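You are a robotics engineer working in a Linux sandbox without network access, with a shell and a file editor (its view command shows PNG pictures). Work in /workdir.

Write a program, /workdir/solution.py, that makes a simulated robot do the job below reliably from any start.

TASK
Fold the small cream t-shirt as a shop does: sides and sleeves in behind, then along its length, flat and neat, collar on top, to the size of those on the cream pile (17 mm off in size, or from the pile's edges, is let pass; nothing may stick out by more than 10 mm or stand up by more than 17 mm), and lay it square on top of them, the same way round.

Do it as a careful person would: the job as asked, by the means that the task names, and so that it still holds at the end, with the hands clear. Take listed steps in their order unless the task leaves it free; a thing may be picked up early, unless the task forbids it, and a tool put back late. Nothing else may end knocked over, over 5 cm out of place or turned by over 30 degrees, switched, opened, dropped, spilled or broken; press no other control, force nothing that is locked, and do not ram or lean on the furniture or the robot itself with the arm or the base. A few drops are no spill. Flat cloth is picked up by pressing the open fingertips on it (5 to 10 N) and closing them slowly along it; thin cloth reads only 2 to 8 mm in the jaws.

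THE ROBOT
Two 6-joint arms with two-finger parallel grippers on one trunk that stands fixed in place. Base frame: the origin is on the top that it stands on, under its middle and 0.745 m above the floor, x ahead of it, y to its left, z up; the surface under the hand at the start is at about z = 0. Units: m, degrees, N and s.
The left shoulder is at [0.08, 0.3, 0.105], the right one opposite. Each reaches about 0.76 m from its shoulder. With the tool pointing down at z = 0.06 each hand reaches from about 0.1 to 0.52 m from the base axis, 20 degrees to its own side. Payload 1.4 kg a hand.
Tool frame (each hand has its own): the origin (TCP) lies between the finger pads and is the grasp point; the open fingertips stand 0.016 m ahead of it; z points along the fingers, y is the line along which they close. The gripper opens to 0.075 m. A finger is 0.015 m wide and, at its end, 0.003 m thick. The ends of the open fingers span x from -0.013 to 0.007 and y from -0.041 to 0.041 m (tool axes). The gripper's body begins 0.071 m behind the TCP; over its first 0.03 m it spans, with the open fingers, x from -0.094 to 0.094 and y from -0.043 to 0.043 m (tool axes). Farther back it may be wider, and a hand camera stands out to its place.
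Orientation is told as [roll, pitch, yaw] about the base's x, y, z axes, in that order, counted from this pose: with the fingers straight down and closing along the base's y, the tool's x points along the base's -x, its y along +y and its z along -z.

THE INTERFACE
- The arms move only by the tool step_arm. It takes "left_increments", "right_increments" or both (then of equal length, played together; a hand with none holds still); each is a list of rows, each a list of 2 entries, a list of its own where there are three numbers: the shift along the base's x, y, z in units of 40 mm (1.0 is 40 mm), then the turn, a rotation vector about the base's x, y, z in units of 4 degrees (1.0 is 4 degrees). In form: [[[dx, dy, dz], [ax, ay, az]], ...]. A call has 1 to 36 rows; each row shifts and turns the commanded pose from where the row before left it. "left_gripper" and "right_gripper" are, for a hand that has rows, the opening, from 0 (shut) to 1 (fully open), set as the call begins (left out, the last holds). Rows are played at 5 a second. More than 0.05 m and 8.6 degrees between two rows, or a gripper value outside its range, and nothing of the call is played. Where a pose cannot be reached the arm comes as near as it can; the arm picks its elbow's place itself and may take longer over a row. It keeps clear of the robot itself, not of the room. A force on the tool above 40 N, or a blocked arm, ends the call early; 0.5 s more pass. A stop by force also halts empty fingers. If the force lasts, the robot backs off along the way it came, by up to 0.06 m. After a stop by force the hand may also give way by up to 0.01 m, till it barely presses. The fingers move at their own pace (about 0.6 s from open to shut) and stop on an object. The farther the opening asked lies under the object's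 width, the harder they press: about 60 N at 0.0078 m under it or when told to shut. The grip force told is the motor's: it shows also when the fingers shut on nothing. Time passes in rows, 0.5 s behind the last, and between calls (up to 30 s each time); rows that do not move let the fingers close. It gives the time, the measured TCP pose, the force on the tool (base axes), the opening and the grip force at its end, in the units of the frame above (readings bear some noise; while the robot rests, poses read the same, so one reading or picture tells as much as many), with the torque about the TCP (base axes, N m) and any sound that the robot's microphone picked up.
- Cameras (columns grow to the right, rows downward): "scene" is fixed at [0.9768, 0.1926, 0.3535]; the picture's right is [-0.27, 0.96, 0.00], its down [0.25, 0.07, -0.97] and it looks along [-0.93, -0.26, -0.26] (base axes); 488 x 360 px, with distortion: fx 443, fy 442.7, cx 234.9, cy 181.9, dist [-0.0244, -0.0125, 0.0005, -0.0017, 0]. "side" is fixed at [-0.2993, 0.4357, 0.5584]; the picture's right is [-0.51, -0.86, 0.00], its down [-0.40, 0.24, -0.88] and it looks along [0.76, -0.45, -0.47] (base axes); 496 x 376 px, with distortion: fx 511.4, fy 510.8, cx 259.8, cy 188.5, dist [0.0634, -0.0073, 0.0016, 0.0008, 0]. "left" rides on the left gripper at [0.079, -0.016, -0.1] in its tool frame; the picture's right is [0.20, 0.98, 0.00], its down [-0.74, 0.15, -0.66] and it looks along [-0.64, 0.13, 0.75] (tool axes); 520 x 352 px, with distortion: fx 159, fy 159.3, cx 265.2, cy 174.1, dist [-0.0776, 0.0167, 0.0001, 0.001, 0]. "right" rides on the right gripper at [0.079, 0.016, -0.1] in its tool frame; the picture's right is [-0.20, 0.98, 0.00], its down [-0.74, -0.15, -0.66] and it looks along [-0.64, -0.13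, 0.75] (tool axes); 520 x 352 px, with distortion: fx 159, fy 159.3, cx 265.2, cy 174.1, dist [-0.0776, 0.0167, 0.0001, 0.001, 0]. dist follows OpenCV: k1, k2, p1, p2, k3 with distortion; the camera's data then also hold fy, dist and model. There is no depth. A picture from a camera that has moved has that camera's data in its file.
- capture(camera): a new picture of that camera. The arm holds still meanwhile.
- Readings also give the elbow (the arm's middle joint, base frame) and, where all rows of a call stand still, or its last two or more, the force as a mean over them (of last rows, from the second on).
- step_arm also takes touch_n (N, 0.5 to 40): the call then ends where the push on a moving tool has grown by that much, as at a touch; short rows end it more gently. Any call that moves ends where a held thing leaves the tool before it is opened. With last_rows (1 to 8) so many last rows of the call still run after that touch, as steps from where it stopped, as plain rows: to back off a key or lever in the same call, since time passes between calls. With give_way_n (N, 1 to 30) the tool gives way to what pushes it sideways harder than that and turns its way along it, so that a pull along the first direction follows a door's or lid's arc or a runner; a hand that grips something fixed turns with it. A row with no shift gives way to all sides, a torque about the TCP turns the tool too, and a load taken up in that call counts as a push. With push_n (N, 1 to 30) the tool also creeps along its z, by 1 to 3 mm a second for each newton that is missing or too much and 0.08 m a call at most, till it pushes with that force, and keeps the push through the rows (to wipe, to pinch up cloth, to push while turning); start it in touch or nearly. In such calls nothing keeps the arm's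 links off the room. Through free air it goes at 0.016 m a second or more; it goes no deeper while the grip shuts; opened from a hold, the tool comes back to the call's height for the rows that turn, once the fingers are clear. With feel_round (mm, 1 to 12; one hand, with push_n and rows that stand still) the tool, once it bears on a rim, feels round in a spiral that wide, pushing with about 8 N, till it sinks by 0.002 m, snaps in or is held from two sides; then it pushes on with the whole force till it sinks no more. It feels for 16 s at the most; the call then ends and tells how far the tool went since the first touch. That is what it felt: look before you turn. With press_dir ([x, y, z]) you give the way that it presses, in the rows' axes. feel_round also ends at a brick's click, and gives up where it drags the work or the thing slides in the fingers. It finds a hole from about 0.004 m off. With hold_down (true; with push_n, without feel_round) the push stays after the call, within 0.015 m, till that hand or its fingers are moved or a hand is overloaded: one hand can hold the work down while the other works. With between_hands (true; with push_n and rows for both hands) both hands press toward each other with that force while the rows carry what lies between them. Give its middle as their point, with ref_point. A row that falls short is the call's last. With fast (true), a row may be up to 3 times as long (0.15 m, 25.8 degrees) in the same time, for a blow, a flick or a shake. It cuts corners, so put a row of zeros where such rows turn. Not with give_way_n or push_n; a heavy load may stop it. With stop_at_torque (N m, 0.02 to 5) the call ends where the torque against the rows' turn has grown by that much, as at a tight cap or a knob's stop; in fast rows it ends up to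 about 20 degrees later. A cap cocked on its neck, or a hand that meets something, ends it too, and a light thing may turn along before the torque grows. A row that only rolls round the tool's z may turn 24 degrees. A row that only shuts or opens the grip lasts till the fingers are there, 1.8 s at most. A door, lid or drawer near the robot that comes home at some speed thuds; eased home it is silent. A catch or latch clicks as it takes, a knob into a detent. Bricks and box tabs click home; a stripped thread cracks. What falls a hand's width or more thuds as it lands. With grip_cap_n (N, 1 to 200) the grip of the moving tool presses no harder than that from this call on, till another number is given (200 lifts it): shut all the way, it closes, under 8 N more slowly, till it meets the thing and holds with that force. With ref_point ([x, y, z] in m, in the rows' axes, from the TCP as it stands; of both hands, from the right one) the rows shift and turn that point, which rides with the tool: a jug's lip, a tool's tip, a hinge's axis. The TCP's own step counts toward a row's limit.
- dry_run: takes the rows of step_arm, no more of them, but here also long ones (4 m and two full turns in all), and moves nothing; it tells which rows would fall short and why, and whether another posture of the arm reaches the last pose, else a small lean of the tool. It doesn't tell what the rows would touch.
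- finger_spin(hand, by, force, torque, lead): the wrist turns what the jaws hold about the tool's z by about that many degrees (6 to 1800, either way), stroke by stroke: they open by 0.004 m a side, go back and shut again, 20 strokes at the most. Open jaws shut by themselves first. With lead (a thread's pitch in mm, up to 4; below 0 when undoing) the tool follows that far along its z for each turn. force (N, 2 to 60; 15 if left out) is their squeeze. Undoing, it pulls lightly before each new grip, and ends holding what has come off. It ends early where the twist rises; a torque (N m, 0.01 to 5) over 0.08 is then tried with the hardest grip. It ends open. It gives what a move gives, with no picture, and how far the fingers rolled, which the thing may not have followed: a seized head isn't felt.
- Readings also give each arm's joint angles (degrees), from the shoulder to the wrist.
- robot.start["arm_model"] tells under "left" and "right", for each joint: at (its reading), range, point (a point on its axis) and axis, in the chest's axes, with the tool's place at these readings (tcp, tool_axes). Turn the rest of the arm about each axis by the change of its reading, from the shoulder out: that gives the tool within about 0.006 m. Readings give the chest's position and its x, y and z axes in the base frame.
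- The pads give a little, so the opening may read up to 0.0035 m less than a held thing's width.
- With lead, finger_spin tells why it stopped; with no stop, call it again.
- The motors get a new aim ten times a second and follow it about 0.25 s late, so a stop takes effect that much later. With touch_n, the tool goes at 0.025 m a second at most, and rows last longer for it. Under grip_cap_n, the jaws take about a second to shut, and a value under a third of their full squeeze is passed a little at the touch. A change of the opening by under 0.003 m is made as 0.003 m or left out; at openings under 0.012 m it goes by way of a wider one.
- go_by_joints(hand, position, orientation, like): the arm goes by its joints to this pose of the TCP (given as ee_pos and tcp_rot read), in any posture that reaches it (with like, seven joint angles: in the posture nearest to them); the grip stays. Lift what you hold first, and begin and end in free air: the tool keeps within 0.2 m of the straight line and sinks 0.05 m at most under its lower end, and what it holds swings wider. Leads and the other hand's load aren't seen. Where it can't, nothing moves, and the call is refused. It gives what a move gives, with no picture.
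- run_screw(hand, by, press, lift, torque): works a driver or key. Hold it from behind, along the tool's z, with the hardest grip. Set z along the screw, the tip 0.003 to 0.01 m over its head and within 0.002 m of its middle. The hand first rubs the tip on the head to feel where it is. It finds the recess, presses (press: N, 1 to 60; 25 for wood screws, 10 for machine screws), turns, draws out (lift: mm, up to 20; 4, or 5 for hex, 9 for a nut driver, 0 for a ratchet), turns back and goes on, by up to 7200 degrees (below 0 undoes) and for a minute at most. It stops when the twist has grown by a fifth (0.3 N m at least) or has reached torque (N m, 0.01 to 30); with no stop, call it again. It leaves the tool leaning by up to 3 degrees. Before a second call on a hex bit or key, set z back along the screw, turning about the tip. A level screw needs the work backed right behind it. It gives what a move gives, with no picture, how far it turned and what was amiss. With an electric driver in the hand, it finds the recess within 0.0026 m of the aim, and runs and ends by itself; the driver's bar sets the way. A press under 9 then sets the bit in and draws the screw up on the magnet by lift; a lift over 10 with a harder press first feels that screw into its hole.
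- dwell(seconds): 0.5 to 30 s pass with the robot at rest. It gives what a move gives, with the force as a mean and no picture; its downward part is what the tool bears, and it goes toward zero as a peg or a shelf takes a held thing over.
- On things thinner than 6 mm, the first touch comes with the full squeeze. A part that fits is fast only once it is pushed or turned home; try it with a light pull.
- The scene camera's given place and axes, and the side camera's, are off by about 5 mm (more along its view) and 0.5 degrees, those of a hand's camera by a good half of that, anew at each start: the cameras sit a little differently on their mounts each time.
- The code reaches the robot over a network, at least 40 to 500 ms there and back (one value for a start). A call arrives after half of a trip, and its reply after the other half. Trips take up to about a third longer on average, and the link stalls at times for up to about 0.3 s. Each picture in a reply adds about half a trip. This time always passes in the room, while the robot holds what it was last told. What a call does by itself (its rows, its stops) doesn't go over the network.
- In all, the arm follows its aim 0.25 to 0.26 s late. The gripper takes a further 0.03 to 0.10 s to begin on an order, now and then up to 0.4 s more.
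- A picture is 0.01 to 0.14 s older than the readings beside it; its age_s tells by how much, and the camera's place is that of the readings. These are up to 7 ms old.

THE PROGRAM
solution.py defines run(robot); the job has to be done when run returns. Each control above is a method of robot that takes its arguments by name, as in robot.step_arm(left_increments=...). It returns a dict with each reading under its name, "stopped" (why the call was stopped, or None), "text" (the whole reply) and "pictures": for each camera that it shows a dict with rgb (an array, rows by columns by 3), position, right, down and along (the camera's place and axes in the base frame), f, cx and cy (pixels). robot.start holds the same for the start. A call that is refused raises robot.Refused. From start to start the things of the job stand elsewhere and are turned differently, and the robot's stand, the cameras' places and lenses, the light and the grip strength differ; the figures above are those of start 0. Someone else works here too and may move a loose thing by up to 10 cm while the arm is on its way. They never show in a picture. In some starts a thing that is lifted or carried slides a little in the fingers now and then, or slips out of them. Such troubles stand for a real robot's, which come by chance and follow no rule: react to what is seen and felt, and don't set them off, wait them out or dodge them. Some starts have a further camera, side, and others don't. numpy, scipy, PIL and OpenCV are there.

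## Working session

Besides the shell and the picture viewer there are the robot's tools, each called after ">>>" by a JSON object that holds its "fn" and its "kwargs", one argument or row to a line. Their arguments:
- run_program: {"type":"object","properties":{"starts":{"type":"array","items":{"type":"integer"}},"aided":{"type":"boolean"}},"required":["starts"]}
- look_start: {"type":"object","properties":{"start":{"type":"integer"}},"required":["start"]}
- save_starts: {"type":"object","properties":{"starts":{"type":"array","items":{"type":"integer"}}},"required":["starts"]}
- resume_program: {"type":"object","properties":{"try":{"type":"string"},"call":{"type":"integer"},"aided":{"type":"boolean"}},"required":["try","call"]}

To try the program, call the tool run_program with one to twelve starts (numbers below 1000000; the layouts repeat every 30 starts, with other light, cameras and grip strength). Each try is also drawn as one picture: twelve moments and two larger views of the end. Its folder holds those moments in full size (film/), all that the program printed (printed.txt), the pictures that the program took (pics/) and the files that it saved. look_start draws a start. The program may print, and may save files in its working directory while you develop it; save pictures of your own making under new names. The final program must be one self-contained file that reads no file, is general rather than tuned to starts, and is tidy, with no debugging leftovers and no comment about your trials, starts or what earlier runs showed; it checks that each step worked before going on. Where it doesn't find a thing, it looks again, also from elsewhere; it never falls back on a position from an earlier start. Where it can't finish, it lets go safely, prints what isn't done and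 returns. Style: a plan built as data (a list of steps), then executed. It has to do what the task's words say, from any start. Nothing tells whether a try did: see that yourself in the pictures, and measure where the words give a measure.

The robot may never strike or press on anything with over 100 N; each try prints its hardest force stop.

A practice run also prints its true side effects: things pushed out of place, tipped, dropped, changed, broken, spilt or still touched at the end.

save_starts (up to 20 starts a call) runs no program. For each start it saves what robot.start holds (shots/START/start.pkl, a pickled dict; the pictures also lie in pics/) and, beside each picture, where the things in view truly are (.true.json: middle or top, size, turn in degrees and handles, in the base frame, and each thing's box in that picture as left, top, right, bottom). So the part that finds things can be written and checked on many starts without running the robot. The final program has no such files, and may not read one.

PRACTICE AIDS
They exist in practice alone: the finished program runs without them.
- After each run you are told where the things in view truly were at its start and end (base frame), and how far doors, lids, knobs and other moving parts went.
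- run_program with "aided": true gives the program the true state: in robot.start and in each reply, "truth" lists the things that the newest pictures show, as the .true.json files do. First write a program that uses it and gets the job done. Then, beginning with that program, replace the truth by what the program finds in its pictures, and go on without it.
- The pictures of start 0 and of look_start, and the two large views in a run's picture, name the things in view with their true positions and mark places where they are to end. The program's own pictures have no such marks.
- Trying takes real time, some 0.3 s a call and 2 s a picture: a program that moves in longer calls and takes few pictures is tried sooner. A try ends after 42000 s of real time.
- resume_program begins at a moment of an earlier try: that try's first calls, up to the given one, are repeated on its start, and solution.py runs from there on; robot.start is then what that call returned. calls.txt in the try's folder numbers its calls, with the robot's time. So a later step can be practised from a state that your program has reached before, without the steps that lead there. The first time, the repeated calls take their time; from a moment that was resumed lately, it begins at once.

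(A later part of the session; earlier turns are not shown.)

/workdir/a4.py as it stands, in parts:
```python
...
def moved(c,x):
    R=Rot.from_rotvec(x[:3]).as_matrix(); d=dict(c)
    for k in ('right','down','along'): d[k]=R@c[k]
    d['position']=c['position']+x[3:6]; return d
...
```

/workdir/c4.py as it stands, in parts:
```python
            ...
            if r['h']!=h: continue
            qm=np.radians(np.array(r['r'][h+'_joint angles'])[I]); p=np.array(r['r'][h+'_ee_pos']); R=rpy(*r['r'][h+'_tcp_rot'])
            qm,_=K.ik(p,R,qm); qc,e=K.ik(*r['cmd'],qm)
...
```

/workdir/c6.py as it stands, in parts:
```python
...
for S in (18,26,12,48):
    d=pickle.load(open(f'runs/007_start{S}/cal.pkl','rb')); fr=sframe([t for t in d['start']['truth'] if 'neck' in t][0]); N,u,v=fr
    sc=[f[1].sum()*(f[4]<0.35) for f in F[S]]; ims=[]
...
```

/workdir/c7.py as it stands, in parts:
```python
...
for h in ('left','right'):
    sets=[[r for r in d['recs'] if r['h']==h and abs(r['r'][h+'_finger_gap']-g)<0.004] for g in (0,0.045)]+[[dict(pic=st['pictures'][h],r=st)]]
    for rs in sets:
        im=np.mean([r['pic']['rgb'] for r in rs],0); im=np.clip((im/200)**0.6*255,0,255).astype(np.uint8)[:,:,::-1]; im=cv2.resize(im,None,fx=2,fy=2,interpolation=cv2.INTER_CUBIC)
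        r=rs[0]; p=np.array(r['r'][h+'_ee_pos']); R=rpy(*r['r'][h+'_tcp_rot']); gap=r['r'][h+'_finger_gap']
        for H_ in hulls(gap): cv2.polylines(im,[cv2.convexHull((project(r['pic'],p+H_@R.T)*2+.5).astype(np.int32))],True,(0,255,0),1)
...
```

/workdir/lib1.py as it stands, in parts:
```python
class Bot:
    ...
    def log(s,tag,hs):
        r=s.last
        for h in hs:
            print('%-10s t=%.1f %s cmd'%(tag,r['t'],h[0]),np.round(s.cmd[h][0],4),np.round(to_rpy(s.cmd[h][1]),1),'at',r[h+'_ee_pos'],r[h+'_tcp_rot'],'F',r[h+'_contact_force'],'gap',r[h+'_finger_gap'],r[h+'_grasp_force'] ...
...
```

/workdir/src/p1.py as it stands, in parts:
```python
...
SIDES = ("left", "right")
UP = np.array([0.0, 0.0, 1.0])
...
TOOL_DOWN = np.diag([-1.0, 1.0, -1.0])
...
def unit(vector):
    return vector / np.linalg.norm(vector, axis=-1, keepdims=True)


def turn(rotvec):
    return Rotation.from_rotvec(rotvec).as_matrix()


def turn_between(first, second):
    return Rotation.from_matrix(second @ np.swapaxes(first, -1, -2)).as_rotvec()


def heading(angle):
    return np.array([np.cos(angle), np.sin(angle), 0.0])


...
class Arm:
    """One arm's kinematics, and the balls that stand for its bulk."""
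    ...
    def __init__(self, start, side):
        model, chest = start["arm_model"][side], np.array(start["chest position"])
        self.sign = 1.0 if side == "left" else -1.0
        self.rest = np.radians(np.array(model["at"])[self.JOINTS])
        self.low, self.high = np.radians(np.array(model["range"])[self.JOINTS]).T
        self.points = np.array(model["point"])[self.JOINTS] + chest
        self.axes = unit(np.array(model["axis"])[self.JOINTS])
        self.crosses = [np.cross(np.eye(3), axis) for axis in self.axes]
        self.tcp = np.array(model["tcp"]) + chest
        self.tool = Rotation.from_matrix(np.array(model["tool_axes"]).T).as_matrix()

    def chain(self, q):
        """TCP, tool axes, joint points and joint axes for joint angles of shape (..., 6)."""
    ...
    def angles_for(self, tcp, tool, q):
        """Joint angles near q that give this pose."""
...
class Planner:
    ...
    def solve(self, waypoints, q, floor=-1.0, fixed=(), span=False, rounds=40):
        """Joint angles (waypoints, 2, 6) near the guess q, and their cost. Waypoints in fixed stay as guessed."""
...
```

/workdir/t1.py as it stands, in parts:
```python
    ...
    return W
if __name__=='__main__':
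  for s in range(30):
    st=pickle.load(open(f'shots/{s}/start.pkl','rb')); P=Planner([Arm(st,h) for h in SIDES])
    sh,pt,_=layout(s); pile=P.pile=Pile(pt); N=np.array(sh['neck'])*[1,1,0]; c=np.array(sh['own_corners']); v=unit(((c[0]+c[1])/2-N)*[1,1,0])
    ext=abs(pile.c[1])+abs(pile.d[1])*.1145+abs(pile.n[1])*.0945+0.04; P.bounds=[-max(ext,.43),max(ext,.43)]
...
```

View /workdir/v/a.jpg

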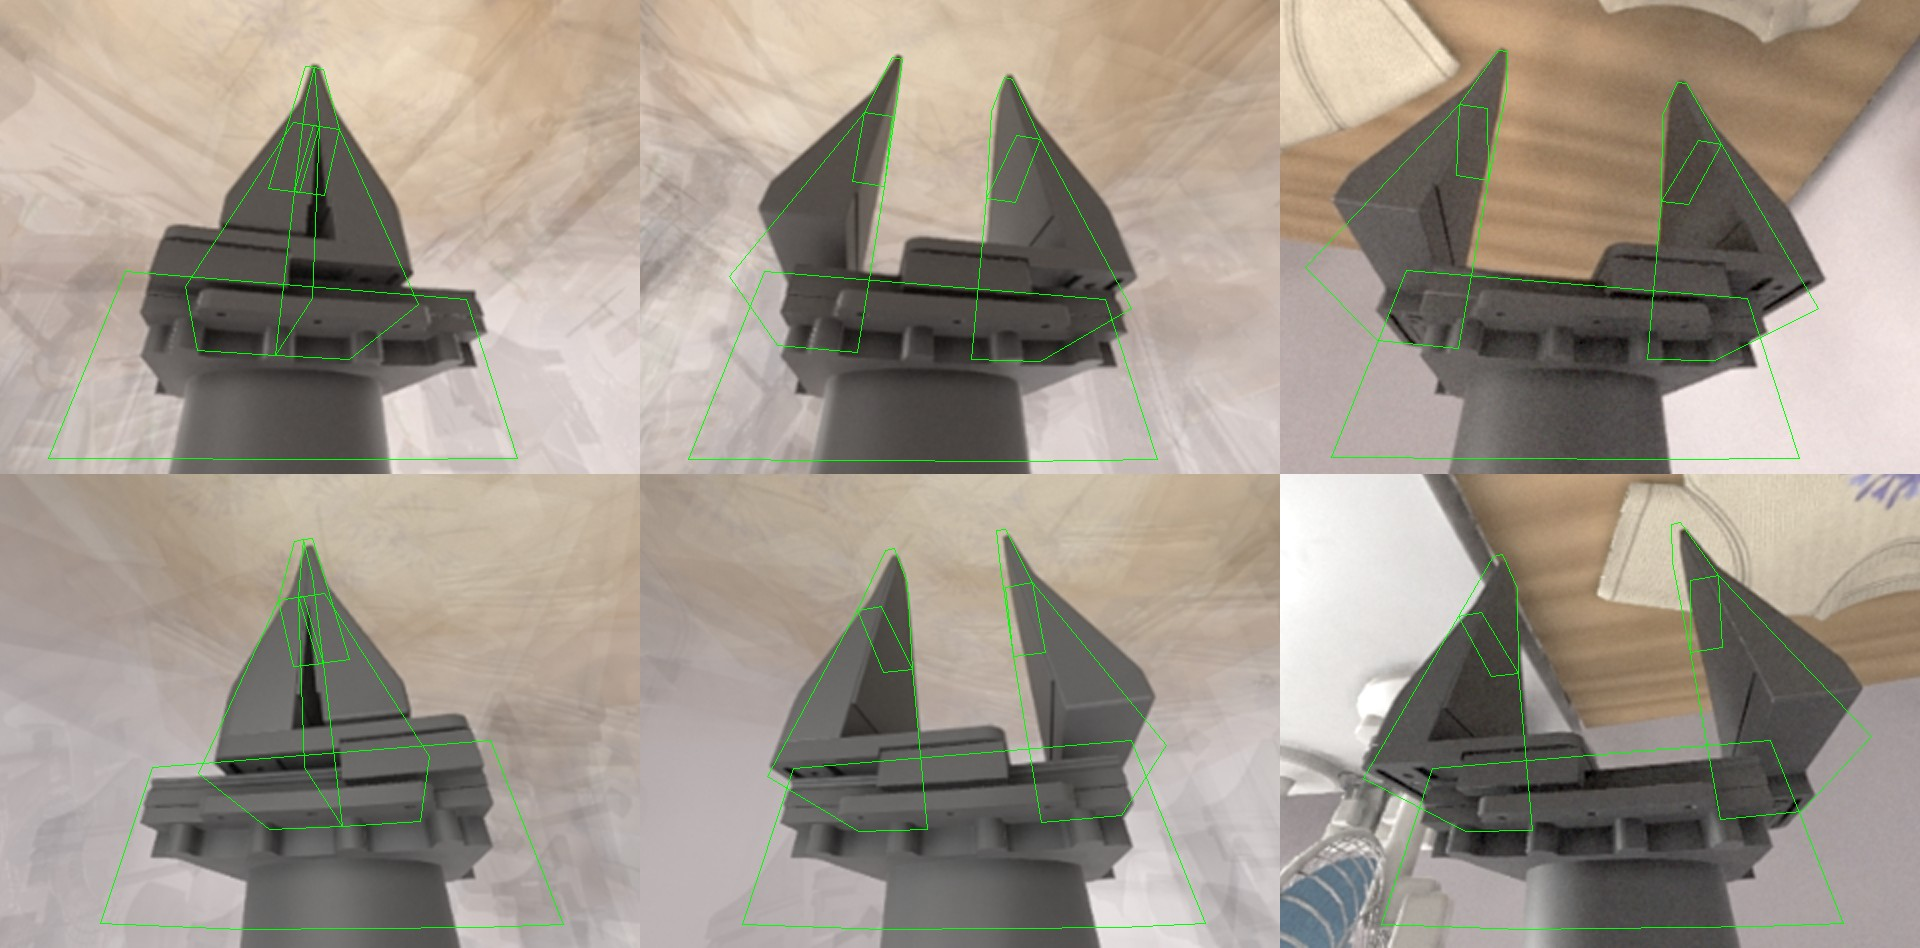

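```bash
cd /workdir/src; cat > p2.py <<'E'


# -------------------------------------------------------------------- vision

class View:
    """A hand camera's picture, with its lens and its place."""

    FINGER_END = [(0.008, -0.001, 0.019), (0.008, 0.005, 0.019), (-0.014, -0.001, 0.019), (0.008, 0.01, -0.02),
                  (-0.03, -0.001, -0.02), (0.008, -0.001, -0.02)]
    FINGER_ROOT = FINGER_END[3:] + [(0.008, 0.03, -0.05), (0.0, 0.035, -0.075), (0.0, 0.0, -0.075), (-0.07, 0.0, -0.07)]
    BODY = [(x, y, z) for x in (0.0, -0.09) for y in (-0.05, 0.05) for z in (-0.056, -0.11)]

    def __init__(self, picture, side, q, tcp, tool, gap):
        self.side, self.q, self.tcp, self.tool, self.gap = side, q, tcp, tool, gap
        self.lens = picture
        self.read_axes = np.column_stack([picture[name] for name in ("right", "down", "along")])
        self.read_place = np.array(picture["position"], float)
        self.axes, self.place = self.read_axes, self.read_place
        logs = np.log(cv2.GaussianBlur(picture["rgb"].astype(np.float32), (0, 0), 0.8) + 4)
        self.light = logs[..., 1].copy()
        self.warmth = logs[..., 0] - logs[..., 2]
        self.purple = logs[..., 2] - 1.5 * logs[..., 1] + 0.5 * logs[..., 0]
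        self.clear = np.ones(self.light.shape, np.float32)
        parts = [np.array(self.BODY)] + [(np.array(part) + [0, gap / 2, 0]) * [1, sign, 1]
                                         for part in (self.FINGER_END, self.FINGER_ROOT) for sign in (1, -1)]
        for part in parts:
            cv2.fillConvexPoly(self.clear, cv2.convexHull(self.project(tcp + part @ tool.T).astype(np.int32)), 0)
        self.clear = cv2.erode(self.clear, np.ones((7, 7)), borderValue=0)
        self.obstacles = np.zeros((0, 3))

    def project(self, points):
        local = (points - self.place) @ self.axes
        depth = np.maximum(local[..., 2], 1e-3)
        x, y = local[..., 0] / depth, local[..., 1] / depth
        k1, k2, p1, p2, _ = self.lens["dist"]
        r2 = np.minimum(x * x + y * y, 6.0)
        gain = 1 + k1 * r2 + k2 * r2 * r2
        column = self.lens["f"] * (x * gain + 2 * p1 * x * y + p2 * r2 * (1 + 2 * x * x / (x * x + y * y + 1e-9)))
        row = self.lens["fy"] * (y * gain + 2 * p2 * x * y + p1 * r2 * (1 + 2 * y * y / (x * x + y * y + 1e-9)))
        return np.clip(np.stack([column + self.lens["cx"], row + self.lens["cy"]], -1), -3000, 3000)

    def slopes(self, points):
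        """How the pixel of each point moves with the point: (points, 2, 3)."""
        return np.stack([self.project(points + 1e-4 * axis) - self.project(points) for axis in np.eye(3)], -1) / 1e-4

    def sample(self, image, pixels):
        """The image at these pixels; NaN outside the picture and on the hand."""
        at = [pixels[..., 1], pixels[..., 0]]
        clear = map_coordinates(self.clear, at, order=0) > 0
        return np.where(clear, map_coordinates(image, at, order=1), np.nan)

    def hidden(self, points):
        """Which points lie behind the other arm."""
        rays, offsets = unit(points - self.place), self.obstacles - self.place
        ahead = rays @ offsets.T
        aside = np.sqrt(np.maximum((offsets ** 2).sum(-1) - ahead ** 2, 0))
        return ((ahead > 0) & (aside < Arm.RADII[:len(offsets)] + 0.005)).any(-1)

    def from_above(self, image, points):
        """The image laid out on a grid of points."""
        return np.where(self.hidden(points), np.nan, self.sample(image, self.project(points)))

    def lens_shift(self):
        """How far the camera sits off its given place in tool axes, going by the fingertips; None if unclear."""
        shifts = []
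        for sign in (1, -1):
            end = self.tcp + self.tool @ [0.006, sign * (self.gap / 2 + 0.0015), 0.016]
            apex, root = self.project(np.array([end, end + self.tool @ [-0.002, sign * 0.001, -0.022]]))
            way = unit(apex - root)
            along, across = np.meshgrid(np.arange(-16, 9, 0.25), np.arange(-9, 9.1, 0.25), indexing="ij")
            pixels = apex + along[..., None] * way + across[..., None] * np.array([-way[1], way[0]])
            light = np.exp(map_coordinates(self.light, [pixels[..., 1], pixels[..., 0]], order=1))
            dark, bright = np.percentile(light[:16], 10), np.percentile(light[-16:], 10)
            finger = light < (dark + bright) / 2
            if bright < 1.6 * dark or finger[-4:].any():
                return None
            finger &= along > along[finger].max() - 4
            if np.ptp(across[finger]) > 8:
                return None
            miss = pixels[finger].mean(0) + 1.5 * way - apex
            shifts.append(-np.linalg.pinv(self.slopes(end[None])[0]) @ miss)
        return self.tool.T @ np.mean(shifts, 0)


def trace(corners, step=0.009):
    """Points along a row of corners, each with the normal to the right of the way."""
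    points, normals = [], []
    for first, second in zip(corners, corners[1:]):
        count = max(1, round(np.linalg.norm(second - first) / step))
        points += [first + (second - first) * (k + 0.5) / count for k in range(count)]
        normals += [unit(second - first)[::-1] * [1, -1]] * count
    return np.array(points), np.array(normals)


def both_halves(points, normals):
    return np.vstack([points, points * [-1, 1]]), np.vstack([normals, normals * [-1, 1]])


class Thing:
    """Something flat whose values begin with x, y and heading.

    Its own coordinates are (across, along); along runs from the collar toward the hem.
    """

    values = np.zeros(3)

    @property
    def along(self):
        return heading(self.values[2])

    @property
    def across(self):
        return np.cross(UP, self.along)

    def lay(self, flat, height, values=None):
        """Places in the room of points given in the thing's own coordinates."""
        x, y, angle = (self.values if values is None else values)[:3]
        flat, along = np.asarray(flat, float), heading(angle)
        places = [x, y, 0.0] + flat[..., :1] * np.cross(UP, along) + flat[..., 1:] * along
        return places + np.asarray(height)[..., None] * UP

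    def own(self, places):
        offset = places - self.lay([0, 0], 0.0)
        return np.stack([offset @ self.across, offset @ self.along], -1)

    def marks(self, view):
        """Points of the print in own coordinates, and the pixels where the view shows them."""
        return np.zeros((0, 2)), np.zeros((0, 2))


class Shirt(Thing):
    """The shirt. Further values: stretch, shear, bend, loft, and three for each side's folded edge."""

    LENGTH, HALF_BODY, HALF_SPAN = 0.434, 0.1664, 0.256
    PATTERN = np.array([(0, 0), (0.03, -0.002), (0.054, -0.011), (0.066, -0.001), (0.135, 0.028), (HALF_SPAN, 0.094),
                        (0.202, 0.184), (0.167, 0.17), (HALF_BODY, LENGTH), (0, LENGTH)])
    PRINT = np.array([0.0, 0.15])
    PATCHES = np.array([(0, 0.122), (-0.034, 0.14), (0.034, 0.14), (-0.034, 0.172), (0.034, 0.172), (0, 0.16), (0, 0.22)])
    HEIGHT = 0.003
    SPREAD = np.array([0.04, 0.04, 0.12, 0.002, 0.002, 0.005, 0.001] + [0.008] * 6)
    EDGE = {1: slice(7, 10), -1: slice(10, 13)}

    def __init__(self):
        self.values = np.zeros(len(self.SPREAD))
        self.folded = []
        self.print_image = None
        self.retrace()

    def edge(self, side, along, values=None):
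        """How far the folded edge on that side lies from the middle line."""
        top, hem, bulge = (self.values if values is None else values)[self.EDGE[side]]
        share = along / self.LENGTH
        return top + (hem - top) * share + 4 * bulge * share * (1 - share)

    def retrace(self):
        flat, normals = both_halves(*trace(self.PATTERN))
        owner = np.zeros(len(flat))
        for side in self.folded:
            keep = side * flat[:, 0] < 0.078
            along = np.arange(0.025, self.LENGTH - 0.01, 0.009)
            flat = np.vstack([flat[keep], np.column_stack([0 * along, along])])
            normals = np.vstack([normals[keep], np.tile([side, 0], (len(along), 1))])
            owner = np.r_[owner[keep], np.full(len(along), side)]
        self.flat, self.normals, self.owner = flat, normals, owner
        self.roughness = np.where(owner != 0, 0.003, 0.002 if self.folded else 0.0012)

    def warp(self, flat, height, values=None):
        values = self.values if values is None else values
        stretch, shear, bend = values[3:6]
        across, along = np.moveaxis(np.asarray(flat, float), -1, 0)
        middle = along - self.LENGTH / 2
        bent = [across + bend * middle ** 2, along + stretch * middle + across * (shear - 2 * bend * middle)]
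        return self.lay(np.stack(bent, -1), height, values)

    def outline(self, values=None):
        flat = self.flat.copy()
        for side in self.folded:
            flat[self.owner == side, 0] = side * self.edge(side, flat[self.owner == side, 1], values)
        return self.warp(flat, np.where(self.owner != 0, 0.006, self.HEIGHT + 0.001 * len(self.folded)), values)

    def facing(self, view):
        return np.ones(len(self.flat), bool)

    def on_print(self, flat, values=None):
        return self.warp(flat, self.HEIGHT + (self.values if values is None else values)[6], values)

    def print_in(self, view):
        """The chest as the view shows it, one pixel to the millimetre."""
        grid = np.stack(np.meshgrid(np.arange(-80, 81), np.arange(75, 266)), -1) / 1000
        return view.from_above(view.light, self.on_print(grid)).astype(np.float32)

    def marks(self, view):
        found, half, reach = [], 16, 9
        if self.print_image is not None:
            seen = self.print_in(view)
            for patch in self.PATCHES:
                column, row = np.round(patch * 1000).astype(int) + [80, -75]
                known, window = (image[row - size:row + size + 1, column - size:column + size + 1]
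                                 for image, size in ((self.print_image, half), (seen, half + reach)))
                if np.isnan(known).any() or np.isnan(window).mean() > 0.1:
                    continue
                scores = cv2.matchTemplate(np.nan_to_num(window, nan=np.nanmedian(window)), known, cv2.TM_CCOEFF_NORMED)
                weights = np.maximum(scores - scores.max() + 0.04, 0)
                shift = np.array([(weights * index).sum() for index in np.indices(scores.shape)[::-1]]) / weights.sum()
                if scores.max() > 0.72 and np.abs(shift - reach).max() < reach - 1.5:
                    found.append((patch, view.project(self.on_print(patch + (shift - reach) / 1000))))
        return np.array(found).reshape(-1, 2, 2).transpose(1, 0, 2)


class Pile(Thing):
    """The top shirt of the pile. Further values: its height."""

    WIDTH, LENGTH = 0.189, 0.229
    PATTERN = np.array([(0, -0.102), (0.03, -0.104), (0.054, -0.111), (0.066, -0.103), (0.091, -0.095), (0.092, 0.1),
                        (0.08, 0.112), (0, 0.112)])
    PRINT = np.array([0.0, 0.048])
    HEIGHT = 0.034
    SPREAD = np.array([0.04, 0.04, 0.12, 0.002])

    def __init__(self):
        self.values = np.zeros(len(self.SPREAD))
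        self.flat, self.normals = both_halves(*trace(self.PATTERN))
        self.roughness = np.full(len(self.flat), 0.003)

    @property
    def top(self):
        return self.HEIGHT + self.values[3] + 0.008

    def outline(self, values=None):
        return self.lay(self.flat, self.HEIGHT + (self.values if values is None else values)[3], values)

    def facing(self, view):
        """The edges behind which the camera sees the table and not the shirt below."""
        return ((self.flat - self.own(view.place)) * self.normals).sum(-1) > 0.3 * (view.place[2] - self.HEIGHT)

    def distance(self, places):
        beyond = np.abs(self.own(places)) - [self.WIDTH / 2, self.LENGTH / 2]
        beyond = np.concatenate([beyond, places[..., 2:] - self.top], -1)
        return np.linalg.norm(np.maximum(beyond, 0), axis=-1) + np.minimum(beyond.max(-1), 0)


def search(thing, views, avoid=None):
    """The x, y and heading at which the thing's outline and print best match the views, and the score."""
    cell = 0.005
    grid = np.stack(np.meshgrid(np.arange(-0.1, 0.9, cell), np.arange(-0.7, 0.7, cell), indexing="ij"), -1)
    places = np.concatenate([grid, np.full(grid.shape[:2] + (1,), thing.HEIGHT)], -1)
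    layers = []
    for view in views:
        warmth, purple = (view.from_above(image, places) for image in (view.warmth, view.purple))
        slope = np.stack(np.gradient(cv2.GaussianBlur(warmth, (5, 5), 1.0)), -1)
        slope /= np.maximum(np.linalg.norm(slope, axis=-1, keepdims=True), 0.06)
        spot = np.clip((purple - np.nanpercentile(purple, 70)) / 0.15 - 0.5, 0, 1)
        layers.append(np.nan_to_num(np.dstack([slope, spot])))
    evidence = cv2.GaussianBlur(np.sum(layers, 0), (0, 0), 1.5) * 3
    evidence[..., :2] /= np.maximum(np.linalg.norm(evidence[..., :2], axis=-1, keepdims=True), 1)
    evidence[..., 2] = cv2.blur(np.minimum(evidence[..., 2], 1), (15, 15))
    if avoid is not None:
        evidence[np.linalg.norm(places - avoid, axis=-1) < 0.1, 2] = -1
    spectra = np.fft.rfft2(evidence, axes=(0, 1))
    flat = thing.own(thing.outline())
    best = (-np.inf, None)
    for angle in np.radians(np.arange(0, 360, 4)):
        pose = (0.0, 0.0, angle)
        cells = np.round(thing.lay(np.vstack([flat, thing.PRINT]), 0.0, pose)[:, :2] / cell).astype(int)
        stencil = np.zeros(evidence.shape)
        stencil[cells[:-1, 0], cells[:-1, 1], :2] = thing.lay(thing.normals, 0.0, pose)[:, :2] / len(flat)
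        stencil[cells[-1, 0], cells[-1, 1], 2] = 0.6
        scores = np.fft.irfft2((spectra * np.fft.rfft2(stencil, axes=(0, 1)).conj()).sum(-1), evidence.shape[:2])
        if scores.max() > best[0]:
            best = (scores.max(), np.r_[grid[np.unravel_index(scores.argmax(), scores.shape)], angle])
    return best[1], best[0]


class World:
    """Kalman estimate of the arms' joint errors and of where the shirt and the pile are.

    Each arm has six lasting errors and six that change as it moves.
    """

    LASTING = np.radians([1.5, 1.5, 2.0, 3.0, 2.0, 2.0])
    PASSING = np.radians([0.5, 0.5, 0.6, 0.8, 0.8, 0.8])
    SHAKE = np.array([0.004] * 3 + [0.0012] * 3)

    def __init__(self, arms):
        self.arms = dict(zip(SIDES, arms))
        self.shirt, self.pile = Shirt(), Pile()
        spreads = [np.r_[self.LASTING, self.PASSING]] * 2 + [Shirt.SPREAD, Pile.SPREAD, self.SHAKE]
        ends = np.cumsum([len(spread) for spread in spreads])
        names = (*SIDES, self.shirt, self.pile, "shake")
        self.slots = {name: np.arange(end - len(spread), end) for name, end, spread in zip(names, ends, spreads)}
        self.mean, self.cov = np.zeros(ends[-1]), np.diag(np.concatenate(spreads) ** 2)
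        self.last_q = {side: self.arms[side].rest for side in SIDES}
        self.random = np.random.default_rng(0)

    def adopt(self, mean):
        self.mean = mean
        for thing in (self.shirt, self.pile):
            thing.values = mean[self.slots[thing]]

    def forget(self, slots, values, spread):
        """Set these values anew, unrelated to all else."""
        self.cov[slots, :] = self.cov[:, slots] = 0
        self.cov[slots, slots] = np.square(spread)
        self.mean[slots] = values
        self.adopt(self.mean)

    def errors(self, side):
        return self.mean[self.slots[side]].reshape(2, 6).sum(0)

    def correction(self, side, q):
        """The turn and shift that take the hand from where it is read to where it truly is."""
        read, true = (self.arms[side].chain(angles) for angles in (q, q + self.errors(side)))
        rot = true[1] @ read[1].T
        return rot, true[0] - rot @ read[0]

    def drift(self, side, q):
        """Let the passing errors fade by how far the arm has moved."""
        kept = 0.97 * np.exp(-np.linalg.norm(q - self.last_q[side]) / 0.8)
        slots = self.slots[side][6:]
        self.mean[slots] *= kept
        self.cov[slots, :] *= kept
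        self.cov[:, slots] *= kept
        self.cov[slots, slots] += (1 - kept ** 2) * self.PASSING ** 2
        self.last_q[side] = q

    def settle(self, view):
        """Put the view's camera where the estimate has it."""
        rot, shift = self.correction(view.side, view.q)
        shake = self.mean[self.slots["shake"]]
        view.axes = turn(shake[:3]) @ rot @ view.read_axes
        view.place = rot @ view.read_place + shift + shake[3:]

    def sensitivity(self, view, thing, locate):
        """The pixels of the points locate(values), their slopes, and how they move with the state."""
        points = locate(thing.values)
        moves = np.zeros(points.shape + (len(self.mean),))
        for slot, nudge in zip(self.slots[thing], 1e-5 * np.eye(len(thing.values))):
            moves[..., slot] = (locate(thing.values + nudge) - points) / 1e-5
        _, _, pivots, axes = self.arms[view.side].chain(view.q + self.errors(view.side))
        swings = -np.cross(axes, points[:, None] - pivots).transpose(0, 2, 1)
        moves[..., self.slots[view.side]] = np.tile(swings, 2)
        moves[..., self.slots["shake"][:3]] = -np.cross(np.eye(3), points[:, None] - view.place).transpose(0, 2, 1)
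        moves[..., self.slots["shake"][3:]] = -np.eye(3)
        slopes = view.slopes(points)
        return view.project(points), slopes, slopes @ moves

    def edges(self, view, thing, offsets):
        """For the outline points in view: the step in colour at offsets across the edge, and how the edge moves."""
        pixels, slopes, moves = self.sensitivity(view, thing, thing.outline)
        outward = thing.normals[:, :1] * thing.across + thing.normals[:, 1:] * thing.along
        tangent = np.einsum("nij,nj->ni", slopes, np.cross(UP, outward))
        normal = unit(tangent[:, ::-1] * [1, -1] + 1e-9)
        scale = np.einsum("ni,nij,nj->n", normal, slopes, outward)
        normal *= np.sign(scale)[:, None]
        outer, inner = (view.sample(view.warmth, pixels[:, None] + (offsets[:, None] + side) * normal[:, None])
                        for side in (1.5, -1.5))
        steps = outer - inner
        seen = ~np.isnan(steps[:, np.abs(offsets) <= 2]).any(1) & thing.facing(view) & ~view.hidden(thing.outline())
        seen &= np.abs(scale) > 120
        noise = 1.6 * np.hypot(0.45, np.abs(scale) * thing.roughness)
        return np.nan_to_num(steps[seen]), np.einsum("ni,nij->nj", normal, moves)[seen], noise[seen], seen

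    def rough_fit(self, view, things):
        """Move the estimate to the best of many drawn guesses, narrowing the draw round by round."""
        offsets = np.arange(-40.0, 41.0)
        parts = [self.edges(view, thing, offsets) for thing in things]
        steps, moves = (np.vstack([part[i] for part in parts]) for i in (0, 1))
        if len(steps) < 10:
            return
        root = np.linalg.cholesky(self.cov + 1e-12 * np.eye(len(self.cov)))
        basis = np.linalg.svd(moves @ root, full_matrices=False)[2][:9].T
        moves, centre, spread = moves @ root @ basis, np.zeros(9), 1.3 * np.eye(9)
        for blur in (4.0, 3.0, 2.0, 1.5, 1.0):
            response = cv2.GaussianBlur(np.clip(steps, 0, 0.3), (0, 1), blur) * blur
            draws = centre + self.random.standard_normal((2500, 9)) @ spread.T
            where = np.clip(np.round(draws @ moves.T).astype(int) + 40, 0, 80)
            scores = response[np.arange(len(steps)), where].sum(1) - 0.05 * (draws ** 2).sum(1)
            elite = draws[np.argsort(scores)[-60:]]
            centre, spread = elite[-20:].mean(0), np.linalg.cholesky(1.5 * np.cov(elite.T) + 1e-6 * np.eye(9))
        self.adopt(self.mean + root @ basis @ centre)

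    def observe(self, view, things):
        """Fit the view to the things. Returns, for each, the share of its outline in view that was matched."""
        self.drift(view.side, view.q)
        self.forget(self.slots["shake"], 0.0, self.SHAKE)
        prior, information = self.mean.copy(), np.linalg.inv(self.cov + 1e-12 * np.eye(len(self.cov)))
        self.settle(view)
        self.rough_fit(view, things)
        for reach in (7, 5, 4, 4):
            self.settle(view)
            offsets = np.arange(-reach, reach + 0.1, 0.25)
            rows, misses, shares = [], [], []
            for thing in things:
                steps, moves, noise, _ = self.edges(view, thing, offsets)
                peaks = steps.max(1, initial=0)
                weights = np.maximum(steps - 0.65 * peaks[:, None], 0) + 1e-9
                miss, found = weights @ offsets / weights.sum(1) / noise, peaks > 0.1
                rows.append((moves / noise[:, None])[found])
                misses.append(miss[found])
                shares.append((found & (np.abs(miss) < 1.3)).sum() / len(miss) if len(miss) >= 12 else np.nan)
                flat, shown = thing.marks(view)
                if len(flat):
                    pixels, slopes, moves = self.sensitivity(view, thing, lambda values: thing.on_print(flat, values))
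                    noise = np.hypot(0.4, 0.001 * np.linalg.norm(slopes, axis=-1))
                    rows.append((moves / noise[..., None]).reshape(-1, len(prior)))
                    misses.append(((shown - pixels) / noise).ravel())
            rows, misses, step = np.vstack(rows), np.concatenate(misses), np.zeros(len(prior))
            for _ in range(4):
                weighted = rows.T / (1 + (misses - rows @ step) ** 2)
                step = np.linalg.solve(information + weighted @ rows, weighted @ misses + information @ (prior - self.mean))
            self.adopt(self.mean + step)
        self.settle(view)
        if any(share < 0.5 for share in shares):
            self.adopt(prior)
        else:
            self.cov = np.linalg.inv(information + weighted @ rows)
        return shares
E
cd ..; cat > t2.py <<'E'
import pickle,time,sys
exec(open('src/p1.py').read()+open('src/p2.py').read())
np.set_printoptions(precision=1,suppress=True,linewidth=200)
def rpy(r,p,y): return Rotation.from_euler('xyz',[r,p,y],degrees=True).as_matrix()@TOOL_DOWN
def mkview(arm,h,pic,r):
    p=np.array(r[h+'_ee_pos']); R=rpy(*r[h+'_tcp_rot']); q=arm.angles_for(p,R,np.radians(np.array(r[h+'_joint angles'])[Arm.JOINTS]))
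    return View(pic,h,q,p,R,r[h+'_finger_gap'])
def overlay(W,v,things,z=2):
    im=v.lens['rgb']; im=np.clip(im*(235/np.percentile(im,97)),0,255).astype(np.uint8)[:,:,::-1]; im=cv2.resize(im,None,fx=z,fy=z,interpolation=cv2.INTER_CUBIC)
    for t in things:
        seen=W.edges(v,t,np.arange(-2,2.1))[3]
        for p,s in zip(v.project(t.outline()),seen): cv2.circle(im,tuple(np.round((p+.5)*z-.5).astype(int).tolist()),2,(0,200,0) if s else (0,0,255),-1)
        for p in t.marks(v)[1]: cv2.circle(im,tuple(np.round((p+.5)*z-.5).astype(int).tolist()),3,(255,255,0),1)
    return im
def shirt_truth(t):
    N=np.array(t['neck']); c=np.array(t['own_corners']); v=(c[0]+c[1])/2-N; return np.r_[N[:2],np.arctan2(v[1],v[0])]
if __name__=='__main__':
  for S in (18,26,12,48):
    d=pickle.load(open(f'runs/007_start{S}/cal.pkl','rb')); arms=[Arm(d['start'],h) for h in SIDES]
    for k,h in enumerate(SIDES):
        sh=[mkview(arms[k],h,r['pic'],r['r']).lens_shift() for r in d['recs'] if r['h']==h and r['r'][h+'_finger_gap']>0.02]
        ok=np.array([s for s in sh if s is not None]); print(S,h,len(ok),len(sh),np.median(ok,0)*1e3,ok.std(0)*1e3)
  A=[]
  for s in range(30):
    st=pickle.load(open(f'shots/{s}/start.pkl','rb'))
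    for h in SIDES:
        x=mkview(Arm(st,h),h,st['pictures'][h],st).lens_shift()
        if x is not None: A.append(x*[1,1 if h=='left' else -1,1])
  print(len(A),np.mean(A,0)*1e3,np.std(A,0)*1e3)
E
OMP_NUM_THREADS=1 python t2.py
```

```text
18 left 9 11 [ 2.  -0.8  1.4] [0.2 0.2 0.1]
18 right 9 11 [ 2.9 -1.9  1.5] [0.2 0.2 0.1]
26 left 9 11 [ 1.8 -1.5  1.3] [0.3 0.2 0.2]
26 right 10 11 [-0.4 -1.4 -0.2] [0.2 0.1 0.1]
12 left 10 11 [3.2 2.8 1.3] [0.3 0.3 0.2]
12 right 11 11 [ 1.  -0.5  0.8] [0.2 0.1 0.2]
48 left 11 11 [-1.8  0.4 -1.2] [0.4 0.2 0.2]
48 right 8 11 [ 1.5 -2.   0.8] [0.4 0.2 0.2]
32 [0.7 0.7 0.3] [2.  1.3 1.1]
```

```bash
cd /workdir; cat > t3.py <<'E'
from t2 import *
out={}
for S in (18,26,12,48):
    d=pickle.load(open(f'runs/007_start{S}/cal.pkl','rb')); arms=[Arm(d['start'],h) for h in SIDES]
    tr=shirt_truth([t for t in d['start']['truth'] if 'neck' in t][0]); t0=time.time()
    for k,h in enumerate(SIDES):
        recs=[r for r in d['recs'] if r['h']==h]; views=[mkview(arms[k],h,r['pic'],r['r']) for r in recs]
        sh=np.median([s for s in [v.lens_shift() for v in views if v.gap>0.02] if s is not None],0)
        for v in views: v.read_place=v.read_place+v.tool@sh
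        W=World(arms); W.forget(W.slots[W.shirt],np.r_[tr,np.zeros(10)],np.full(13,1e-5))
        for v in views[:8]: W.observe(v,[W.shirt])
        base=W.mean[W.slots[h]][:6].copy(); L=[]
        # reference print
        best=max(views[:8],key=lambda v:(np.isfinite(W.shirt.print_in(v)[20:170,20:140]).mean()>0.995)*1/np.linalg.norm(v.place-W.shirt.on_print(Shirt.PRINT))**2*v.place[2])
        W.shirt.print_image=W.shirt.print_in(best)
        for v,r in zip(views,recs):
            W.last_q[h]=v.q; W.forget(W.slots[h],np.r_[base,np.zeros(6)],np.r_[np.full(6,np.radians(3)),np.full(6,1e-5)])
            s=W.observe(v,[W.shirt]); i=W.slots[h][:6]; C=W.cov[np.ix_(i,i)]; m=W.errors(h)
            P0=np.eye(6)/np.radians(3)**2; info=np.linalg.inv(C)-P0; vec=np.linalg.inv(C)@m-P0@base
            qc=arms[k].angles_for(*r['cmd'],v.q); _,_,P,A=arms[k].chain(v.q)
            M=[(P[1]+P[2])/2,(P[2]+P[3])/2,P[4],v.tcp-0.1*v.tool[:,2]-0.03*v.tool[:,0]]; ms=[1.4,1.0,.8,.7]; first=[0,0,1,2,2,3]
            G=np.array([sum(ms[j]*np.cross(M[j]-P[a],[0,0,-9.8])@A[a] for j in range(first[a],4)) for a in range(6)])
            F=np.array(r['r'][h+'_contact_force']); T=np.array(r['r'][h+'_wrist_torque']); tau=np.cross(A,v.tcp-P)@F+A@T
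            L.append(dict(m=m,info=info,vec=vec,share=s[0],q=v.q,lag=qc-v.q,G=G,tau=tau,C=C,nm=len(W.shirt.marks(v)[0])))
        out[S,h]=L; print(S,h,np.degrees(base),np.array([l['share']*10 for l in L]),'%.0fs'%(time.time()-t0))
pickle.dump(out,open('t3.pkl','wb'))
for l in out[18,'left']: print(np.degrees(l['m']),np.degrees(np.sqrt(np.diag(l['C']))),'lag',np.degrees(l['lag']),'G',l['G'][1:],l['nm'])
E
OMP_NUM_THREADS=1 python t3.py
```

```text
18 left [-3.1  3.4 -2.8  4.8 -1.6 -3.9] [8.8 9.4 9.  9.9 8.3 8.1 8.3 8.3 8.  7.6 7.1 8.9 8.3 9.6 8.2 7.9 7.1 7.  7.6 9.3 7.9 9.4] 2s
18 right [-0.4  3.5 -3.   1.9 -0.1  1.8] [ 9.   9.7  9.   9.3  8.5  8.6  9.9 10.   7.7  9.   9.7  9.1  9.5  8.6  9.   9.9  8.9  8.6  8.1  9.1  7.5  9.3] 4s
26 left [-1.   1.3 -0.9  0.8 -1.2 -0.9] [9.4 9.1 9.2 9.8 9.7 9.1 9.4 8.7 8.1 8.6 8.1 9.3 9.  9.2 8.9 8.4 9.6 8.6 9.4 8.5 8.4 9. ] 2s
26 right [-3.7  5.5 -4.1  3.5 -1.5 -5.7] [9.8 9.3 9.  9.2 9.9 9.4 9.3 9.7 9.9 9.3 9.8 8.4 9.8 9.5 9.5 9.  9.  9.5 9.2 9.4 8.2 9.9] 4s
12 left [ 1.2 -2.   2.  -1.4 -0.  -0.4] [10.   9.   8.4  9.2  9.4  9.2 10.   8.2  9.8  9.8  7.7  9.9  9.4  8.   8.   8.4  9.3  8.7  9.7  8.   9.7  6.9] 2s
12 right [ 1.9 -0.6  1.9 -3.6 -0.   1.4] [ 7.7  9.3  8.5  9.6  9.2  9.   8.   7.8  9.7  8.7  9.3  8.8  8.1  9.7  9.   8.   9.3 10.   7.1  7.4  7.   9.2] 4s
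48 left [-3.   2.6 -1.2  3.4 -1.6 -4.9] [ 8.3  9.1  6.4  7.5  9.3  7.3  9.5  8.1  9.2  8.3  7.1  6.9  9.2  9.9  7.5  6.9  9.7  9.9  7.4 10.   7.   9.7] 2s
48 right [-0.3  2.3 -1.4  0.9  0.2  2. ] [7.8 9.2 8.5 8.4 9.3 9.1 9.5 9.8 9.9 9.4 8.  9.5 8.3 9.5 8.9 9.6 8.6 8.6 8.7 9.8 9.4 8.5] 4s
[-4.9  5.6 -3.9  5.7 -2.5 -5.5] [0.7 1.  1.1 0.8 0.6 1. ] lag [-0.   0.9 -1.5 -0.3 -1.   0.1] G [ 5.1  5.6  0.8  0.2 -0. ] 2
[-2.6  2.6 -1.3  3.3 -1.5 -3.8] [0.4 0.6 1.  0.7 0.5 0.5] lag [ 0.3 -1.3  0.6 -0.7  0.6 -0.6] G [ 7.3  5.6  0.9 -0.2  0.1] 7
[-2.9  2.8 -1.7  4.1 -1.  -4. ] [0.4 0.6 0.9 0.6 0.4 0.5] lag [ 0.4 -1.2  0.6  1.  -0.1  0.6] G [ 6.8  5.6  0.8 -0.1  0. ] 6
[-3.6  4.5 -6.3  7.9 -0.5 -3.9] [0.3 0.6 1.1 0.7 0.3 0.4] lag [ 0.2  1.1 -1.3  0.6 -0.8  0.4] G [ 9.1  5.3  0.4  0.  -0. ] 6
[-4.8  3.7 -2.5  4.8 -3.8 -6.1] [0.4 0.5 0.8 0.6 0.5 0.5] lag [-0.3 -0.7  0.  -0.3 -0.9 -0.4] G [ 6.1  5.8  1.1  0.1 -0. ] 7
[-0.9  3.6 -3.   4.8 -0.8 -2.7] [0.3 0.4 0.6 0.6 0.4 0.4] lag [-0.4  1.2  0.1 -0.1 -0.6 -0.5] G [7.2 6.  1.1 0.  0. ] 2
[-3.   6.2 -6.5  6.9 -2.8 -3.8] [0.4 0.7 1.3 0.9 0.5 0.4] lag [-0.3  1.5 -1.9  1.3 -0.3  0.4] G [ 9.2  5.9  1.   0.2 -0.1] 4
[-2.7  1.8 -1.2  4.   0.  -4.3] [0.3 0.5 0.9 0.7 0.4 0.4] lag [ 0.2  1.4 -0.1  1.2  1.  -0.6] G [ 9.3  5.3  0.4 -0.2  0. ] 7
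[-4.7  5.1 -4.9  6.4 -2.7 -5.2] [0.5 0.5 0.7 0.7 0.5 0.7] lag [-0.4 -0.6  0.1 -0.4 -0.7  0.6] G [ 5.7  5.8  0.8  0.1 -0. ] 6
[-4.   5.5 -5.6  7.4 -1.4 -5.1] [0.4 0.6 0.9 0.7 0.4 0.5] lag [ 0.4  0.3 -2.   0.9 -0.7 -0.5] G [ 4.9  5.6  0.8  0.1 -0. ] 3
[-1.3  2.9 -2.8  5.1 -0.9 -2.7] [0.3 0.5 0.8 0.6 0.5 0.6] lag [-0.2  1.8 -2.7  0.5 -0.3 -0.3] G [ 9.7  5.9  1.  -0.   0. ] 6
[-3.5  3.7 -2.9  3.9 -1.8 -6. ] [0.3 0.5 0.9 0.7 0.4 0.5] lag [-0.5 -0.9  0.3  0.7  0.   0.2] G [ 6.9  5.7  0.8 -0.  -0. ] 6
[-0.1  4.5 -3.7  4.1 -0.7 -1.7] [0.3 0.6 0.8 0.6 0.4 0.4] lag [-0.1  1.4 -2.2  1.4 -0.5 -0.5] G [6.7 5.4 0.7 0.  0. ] 3
[-1.   1.6 -1.8  4.1  0.1 -1.2] [0.3 0.8 1.2 0.7 0.4 0.4] lag [ 0.2  1.6 -2.3  1.6  0.4  0.2] G [10.6  5.4  0.5  0.  -0. ] 0
[-3.3  2.2 -0.9  2.5 -2.5 -4.8] [0.4 0.7 1.1 0.8 0.5 0.4] lag [ 0.4 -0.2 -1.   0.6  1.  -0.6] G [ 9.   5.4  0.7 -0.2  0. ] 2
[-5.2  3.  -2.8  4.7 -2.3 -7. ] [0.4 0.6 1.  0.7 0.4 0.5] lag [ 0.2 -0.6 -0.4  0.1 -0.7  0.2] G [ 6.4  5.2  0.7 -0.1  0. ] 4
[-2.8  2.6 -2.   4.5 -0.6 -3.6] [0.3 0.5 0.8 0.6 0.4 0.5] lag [ 0.2  1.4 -0.3  0.1 -0.6 -1. ] G [ 8.   5.7  0.8 -0.1  0. ] 7
[-1.8  3.6 -2.   4.1 -0.6 -3.6] [0.4 0.5 0.6 0.5 0.4 0.5] lag [-0.2 -0.3 -0.7  1.2 -0.6 -0.5] G [5.1 5.8 0.9 0.  0. ] 6
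[-4.9  2.9 -0.   1.5 -2.4 -6.4] [0.9 0.4 0.6 0.5 0.7 0.9] lag [ 0.8 -0.3  0.4  1.1  0.9  0.9] G [ 2.4  5.6  0.9 -0.1  0. ] 0
[-0.8  3.2 -3.7  6.   0.2 -3.2] [0.3 0.5 0.9 0.6 0.5 0.4] lag [-0.3  1.3 -1.6  1.1 -0.3 -0.7] G [10.1  5.9  1.  -0.1  0. ] 3
[-0.2  6.1 -4.6  3.9 -0.4 -2.2] [0.4 0.7 0.8 0.5 0.4 0.5] lag [-0.4 -0.1 -0.5  1.1 -0.7  0.4] G [ 5.1  5.2  0.4  0.  -0. ] 6
[-3.8  5.8 -6.4  8.5 -1.1 -4.9] [0.3 0.5 0.7 0.6 0.4 0.5] lag [ 0.4  0.7 -0.2 -0.2 -0.8  0.6] G [ 6.6  5.5  0.6  0.3 -0. ] 6
```

```bash
cd /workdir; cat > t4.py <<'E'
from t2 import *
from scipy.optimize import minimize
out=pickle.load(open('t3.pkl','rb')); D={}
for (S,h),L in out.items():
    d=pickle.load(open(f'runs/007_start{S}/cal.pkl','rb')); arm=Arm(d['start'],h); rows=[]
    for l in L:
        p,R,P,A=arm.chain(l['q']+l['m']); J=np.vstack([A.T,np.cross(A,p-P).T]); Ji=np.linalg.inv(J)
        p0,R0,_,_=arm.chain(l['q'])
        cov=np.linalg.inv(l['info']+1e-3*np.eye(6)); y=cov@l['vec']
        Z=np.zeros((3,3)); sk=np.cross(np.eye(3),p)
        F=dict(off=np.eye(6),mount_t=Ji@np.vstack([Z,R]),mount_r=Ji@np.vstack([R,Z]),world_t=Ji@np.vstack([Z,np.eye(3)]),world_r=Ji@np.vstack([np.eye(3),-sk]),
          grav=np.diag(l['G']/[1,3,3,1,.3,.3]),lag=np.diag(l['lag']/0.015),tau=np.diag(l['tau']/[1,2,2,.4,.3,.3]),gain=np.diag(l['q']-arm.rest),sgnG=np.diag(np.tanh(l['G']/0.05)),
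          sin=np.hstack([np.diag(np.sin(l['q'])),np.diag(np.cos(l['q']))]),sin2=np.hstack([np.diag(np.sin(2*l['q'])),np.diag(np.cos(2*l['q']))]),
          links=np.hstack([Ji@np.vstack([np.zeros(3)[:,None],(P[i+1]-P[i])[:,None]/0.25]) for i in (1,2)]),
          axes=np.hstack([Ji@np.r_[w,np.cross(w,p-P[i])][:,None] for i in range(1,5) for w in [unit(np.cross(A[i],P[i+1]-P[i]+1e-6)),unit(np.cross(A[i],np.cross(A[i],P[i+1]-P[i]+1e-6)))]]))
        rows.append((y,cov,F,Ji,(p-p0),turn_between(R0,R)))
    D[S,h]=rows
names=list(rows[0][2]); 
def nll(x):
    s=np.exp(x); tot=0
    for rows in D.values():
        y=np.concatenate([r[0] for r in rows]); K=np.zeros((len(y),)*2)
        for i,n in enumerate(names): X=np.vstack([r[2][n] for r in rows]); K+=s[i]**2*X@X.T
        for i,r in enumerate(rows): K[6*i:6*i+6,6*i:6*i+6]+=r[1]*s[-1]**2+s[-2]**2*np.eye(6)+s[-3]**2*r[3][:,3:]@r[3][:,3:].T
        c=np.linalg.cholesky(K); z=np.linalg.solve(c,y); tot+=.5*z@z+np.log(np.diag(c)).sum()
    return tot
r=minimize(nll,np.log([0.03]+[0.005]*(len(names)-1)+[0.002,0.005,1]),method='L-BFGS-B',bounds=[(-9,1)]*(len(names)+3))
print(r.fun,{n:round(float(np.exp(v)),4) for n,v in zip(names+['white_t','white_j','covscale'],r.x)})
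for r in D[18,'left'][:12]: print(r[4]*1e3,np.degrees(r[5]))
E
OMP_NUM_THREADS=1 python t4.py
```

```text
-4055.600144959667 {'off': 0.029, 'mount_t': 0.0032, 'mount_r': 0.0035, 'world_t': 0.0093, 'world_r': 0.0158, 'grav': 0.0001, 'lag': 0.0001, 'tau': 0.0001, 'gain': 0.0011, 'sgnG': 0.0021, 'sin': 0.0002, 'sin2': 0.0013, 'links': 0.0031, 'axes': 0.002, 'white_t': 0.0006, 'white_j': 0.0001, 'covscale': 1.4887}
[ 13.2  17.6 -10.1] [ 2.5  5.3 -0.9]
[ 11.5  12.4 -14.4] [ 5.3  2.7 -1.3]
[ 11.9  15.7 -11.2] [ 5.1  2.3 -1.1]
[16.3 20.7 -3.1] [ 5.8  3.4 -0.2]
[ 14.2  20.1 -15.1] [ 4.   3.9 -2.4]
[  0.8   5.  -15.3] [ 2.9  3.5 -1.8]
[ 11.7  15.7 -19. ] [ 2.2  4.9 -1.5]
[15.2 18.7 -4.2] [ 5.6  1.7 -1.5]
[11.9 18.2 -7.7] [ 3.8  5.4 -1.1]
[12.4 16.  -5.5] [ 5.1  4.2 -1.2]
[  1.4  11.  -15.2] [ 3.5  3.  -1.5]
[  8.2  17.8 -13.2] [ 4.2  4.3 -2.7]
```

```bash
cd /workdir; cat >> t4.py <<'E'
s=np.exp(r.x); np.set_printoptions(precision=1)
for key,rows in D.items():
    y=np.concatenate([r[0] for r in rows]); K=np.zeros((len(y),)*2); Xs={}
    for i,n in enumerate(names): X=Xs[n]=np.vstack([r[2][n] for r in rows]); K+=s[i]**2*X@X.T
    for i,r in enumerate(rows): K[6*i:6*i+6,6*i:6*i+6]+=r[1]*s[-1]**2+s[-2]**2*np.eye(6)+s[-3]**2*r[3][:,3:]@r[3][:,3:].T
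    a=np.linalg.solve(K,y); g=lambda n:s[names.index(n)]**2*Xs[n].T@a
    print(key,'off',np.degrees(g('off')),'wt',g('world_t')*1e3,'wr',np.degrees(g('world_r')),'mt',g('mount_t')*1e3,'links',g('links')*1e3,'sgn',np.degrees(g('sgnG'))[3:])
E
OMP_NUM_THREADS=1 python t4.py | tail -8; python - <<'E'
import pickle,numpy as np
for S in (18,26,12,48):
    d=pickle.load(open(f'/workdir/runs/007_start{S}/cal.pkl','rb'))
    print([t['neck'] for t in d['start']['truth'] if 'neck' in t],[[t['neck'] for t in r['cap']['truth'] if 'neck' in t] for r in d['recs'][::14]])
E
```

```text
[ 14.2  20.1 -15.1] [ 4.   3.9 -2.4]
[  0.8   5.  -15.3] [ 2.9  3.5 -1.8]
[ 11.7  15.7 -19. ] [ 2.2  4.9 -1.5]
[15.2 18.7 -4.2] [ 5.6  1.7 -1.5]
[11.9 18.2 -7.7] [ 3.8  5.4 -1.1]
[12.4 16.  -5.5] [ 5.1  4.2 -1.2]
[  1.4  11.  -15.2] [ 3.5  3.  -1.5]
[  8.2  17.8 -13.2] [ 4.2  4.3 -2.7]
[[0.576, -0.046, 0.002]] [[[0.576, -0.046, 0.002]], [[0.576, -0.046, 0.002]], [[0.576, -0.046, 0.002]], [[0.576, -0.046, 0.002]]]
[[0.602, -0.064, 0.002]] [[[0.602, -0.064, 0.002]], [[0.602, -0.064, 0.002]], [[0.602, -0.064, 0.002]], [[0.602, -0.064, 0.002]]]
[[0.116, 0.064, 0.002]] [[[0.116, 0.064, 0.002]], [[0.116, 0.064, 0.002]], [[0.116, 0.064, 0.002]], [[0.116, 0.064, 0.002]]]
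[[0.576, -0.046, 0.002]] [[[0.576, -0.046, 0.002]], [[0.576, -0.046, 0.002]], [[0.576, -0.046, 0.002]], [[0.576, -0.046, 0.002]]]Traceback (most recent call last):
  File "/workdir/t4.py", line 30, in <module>
    s=np.exp(r.x); np.set_printoptions(precision=1)
             ^^^
AttributeError: 'tuple' object has no attribute 'x'
```

```bash
cd /workdir; sed -i "s/^for r in D\[18,'left'\].*//" t4.py; OMP_NUM_THREADS=1 python t4.py | tail -8
```

```text
(18, 'left') off [-0.6  0.2  0.6  4.6 -0.5 -1.3] wt [20.5  1.9 -0.5] wr [-0.3  0.2 -0.8] mt [-5.4 -0.5 -0.7] links [-1.5 -2.6] sgn [ 0.  -0.1 -0.1]
(18, 'right') off [-0.   1.8  0.7  0.3  0.3  2.5] wt [ 9.5 -3.6  7.4] wr [ 0.5 -0.2  0.4] mt [ 0.1  1.  -1.9] links [ 2.1 -1.6] sgn [ 0.   0.1 -0. ]
(26, 'left') off [-0.4  0.2  0.1  0.8 -0.8 -0.1] wt [ 6.1  0.9 -0.8] wr [ 0.2  0.2 -0.2] mt [-2.1 -0.3 -1.8] links [-0.4 -1.2] sgn [0. 0. 0.]
(26, 'right') off [-0.6  0.4  1.2  3.7  0.2 -1.9] wt [22.7 -2.9  4.6] wr [0.2 0.7 0.9] mt [-5.5 -0.4  3.2] links [-1.  -2.3] sgn [0. 0. 0.]
(12, 'left') off [-0.4  0.9  0.3 -1.  -1.6 -1.7] wt [-3.1 -3.1 -3. ] wr [-0.1 -2.1  0.3] mt [ 1.7 -0.9 -0.3] links [-0.8  0.6] sgn [-0.   0.2  0.1]
(12, 'right') off [ 0.2 -0.6  0.8 -2.2 -1.4  0.2] wt [-1.7  2.8 -7.8] wr [-0.  -1.4  0. ] mt [-6.3 -1.9  0.1] links [-6.7 -4.2] sgn [-0.   0.1  0.1]
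(48, 'left') off [-0.6 -0.1  1.3  3.8 -0.9 -1.7] wt [20.   4.5  4.8] wr [-0.   0.5 -0.8] mt [-3.7  0.8  1.9] links [-1.1 -2.3] sgn [ 0.  -0.1  0. ]
(48, 'right') off [ 0.3  3.7 -1.3  1.7  0.2  2.5] wt [ 6.6 -3.7  1.2] wr [ 0.9 -1.6  0.4] mt [-5.7  0.9  3.1] links [2.1 0.1] sgn [ 0.  0. -0.]
```

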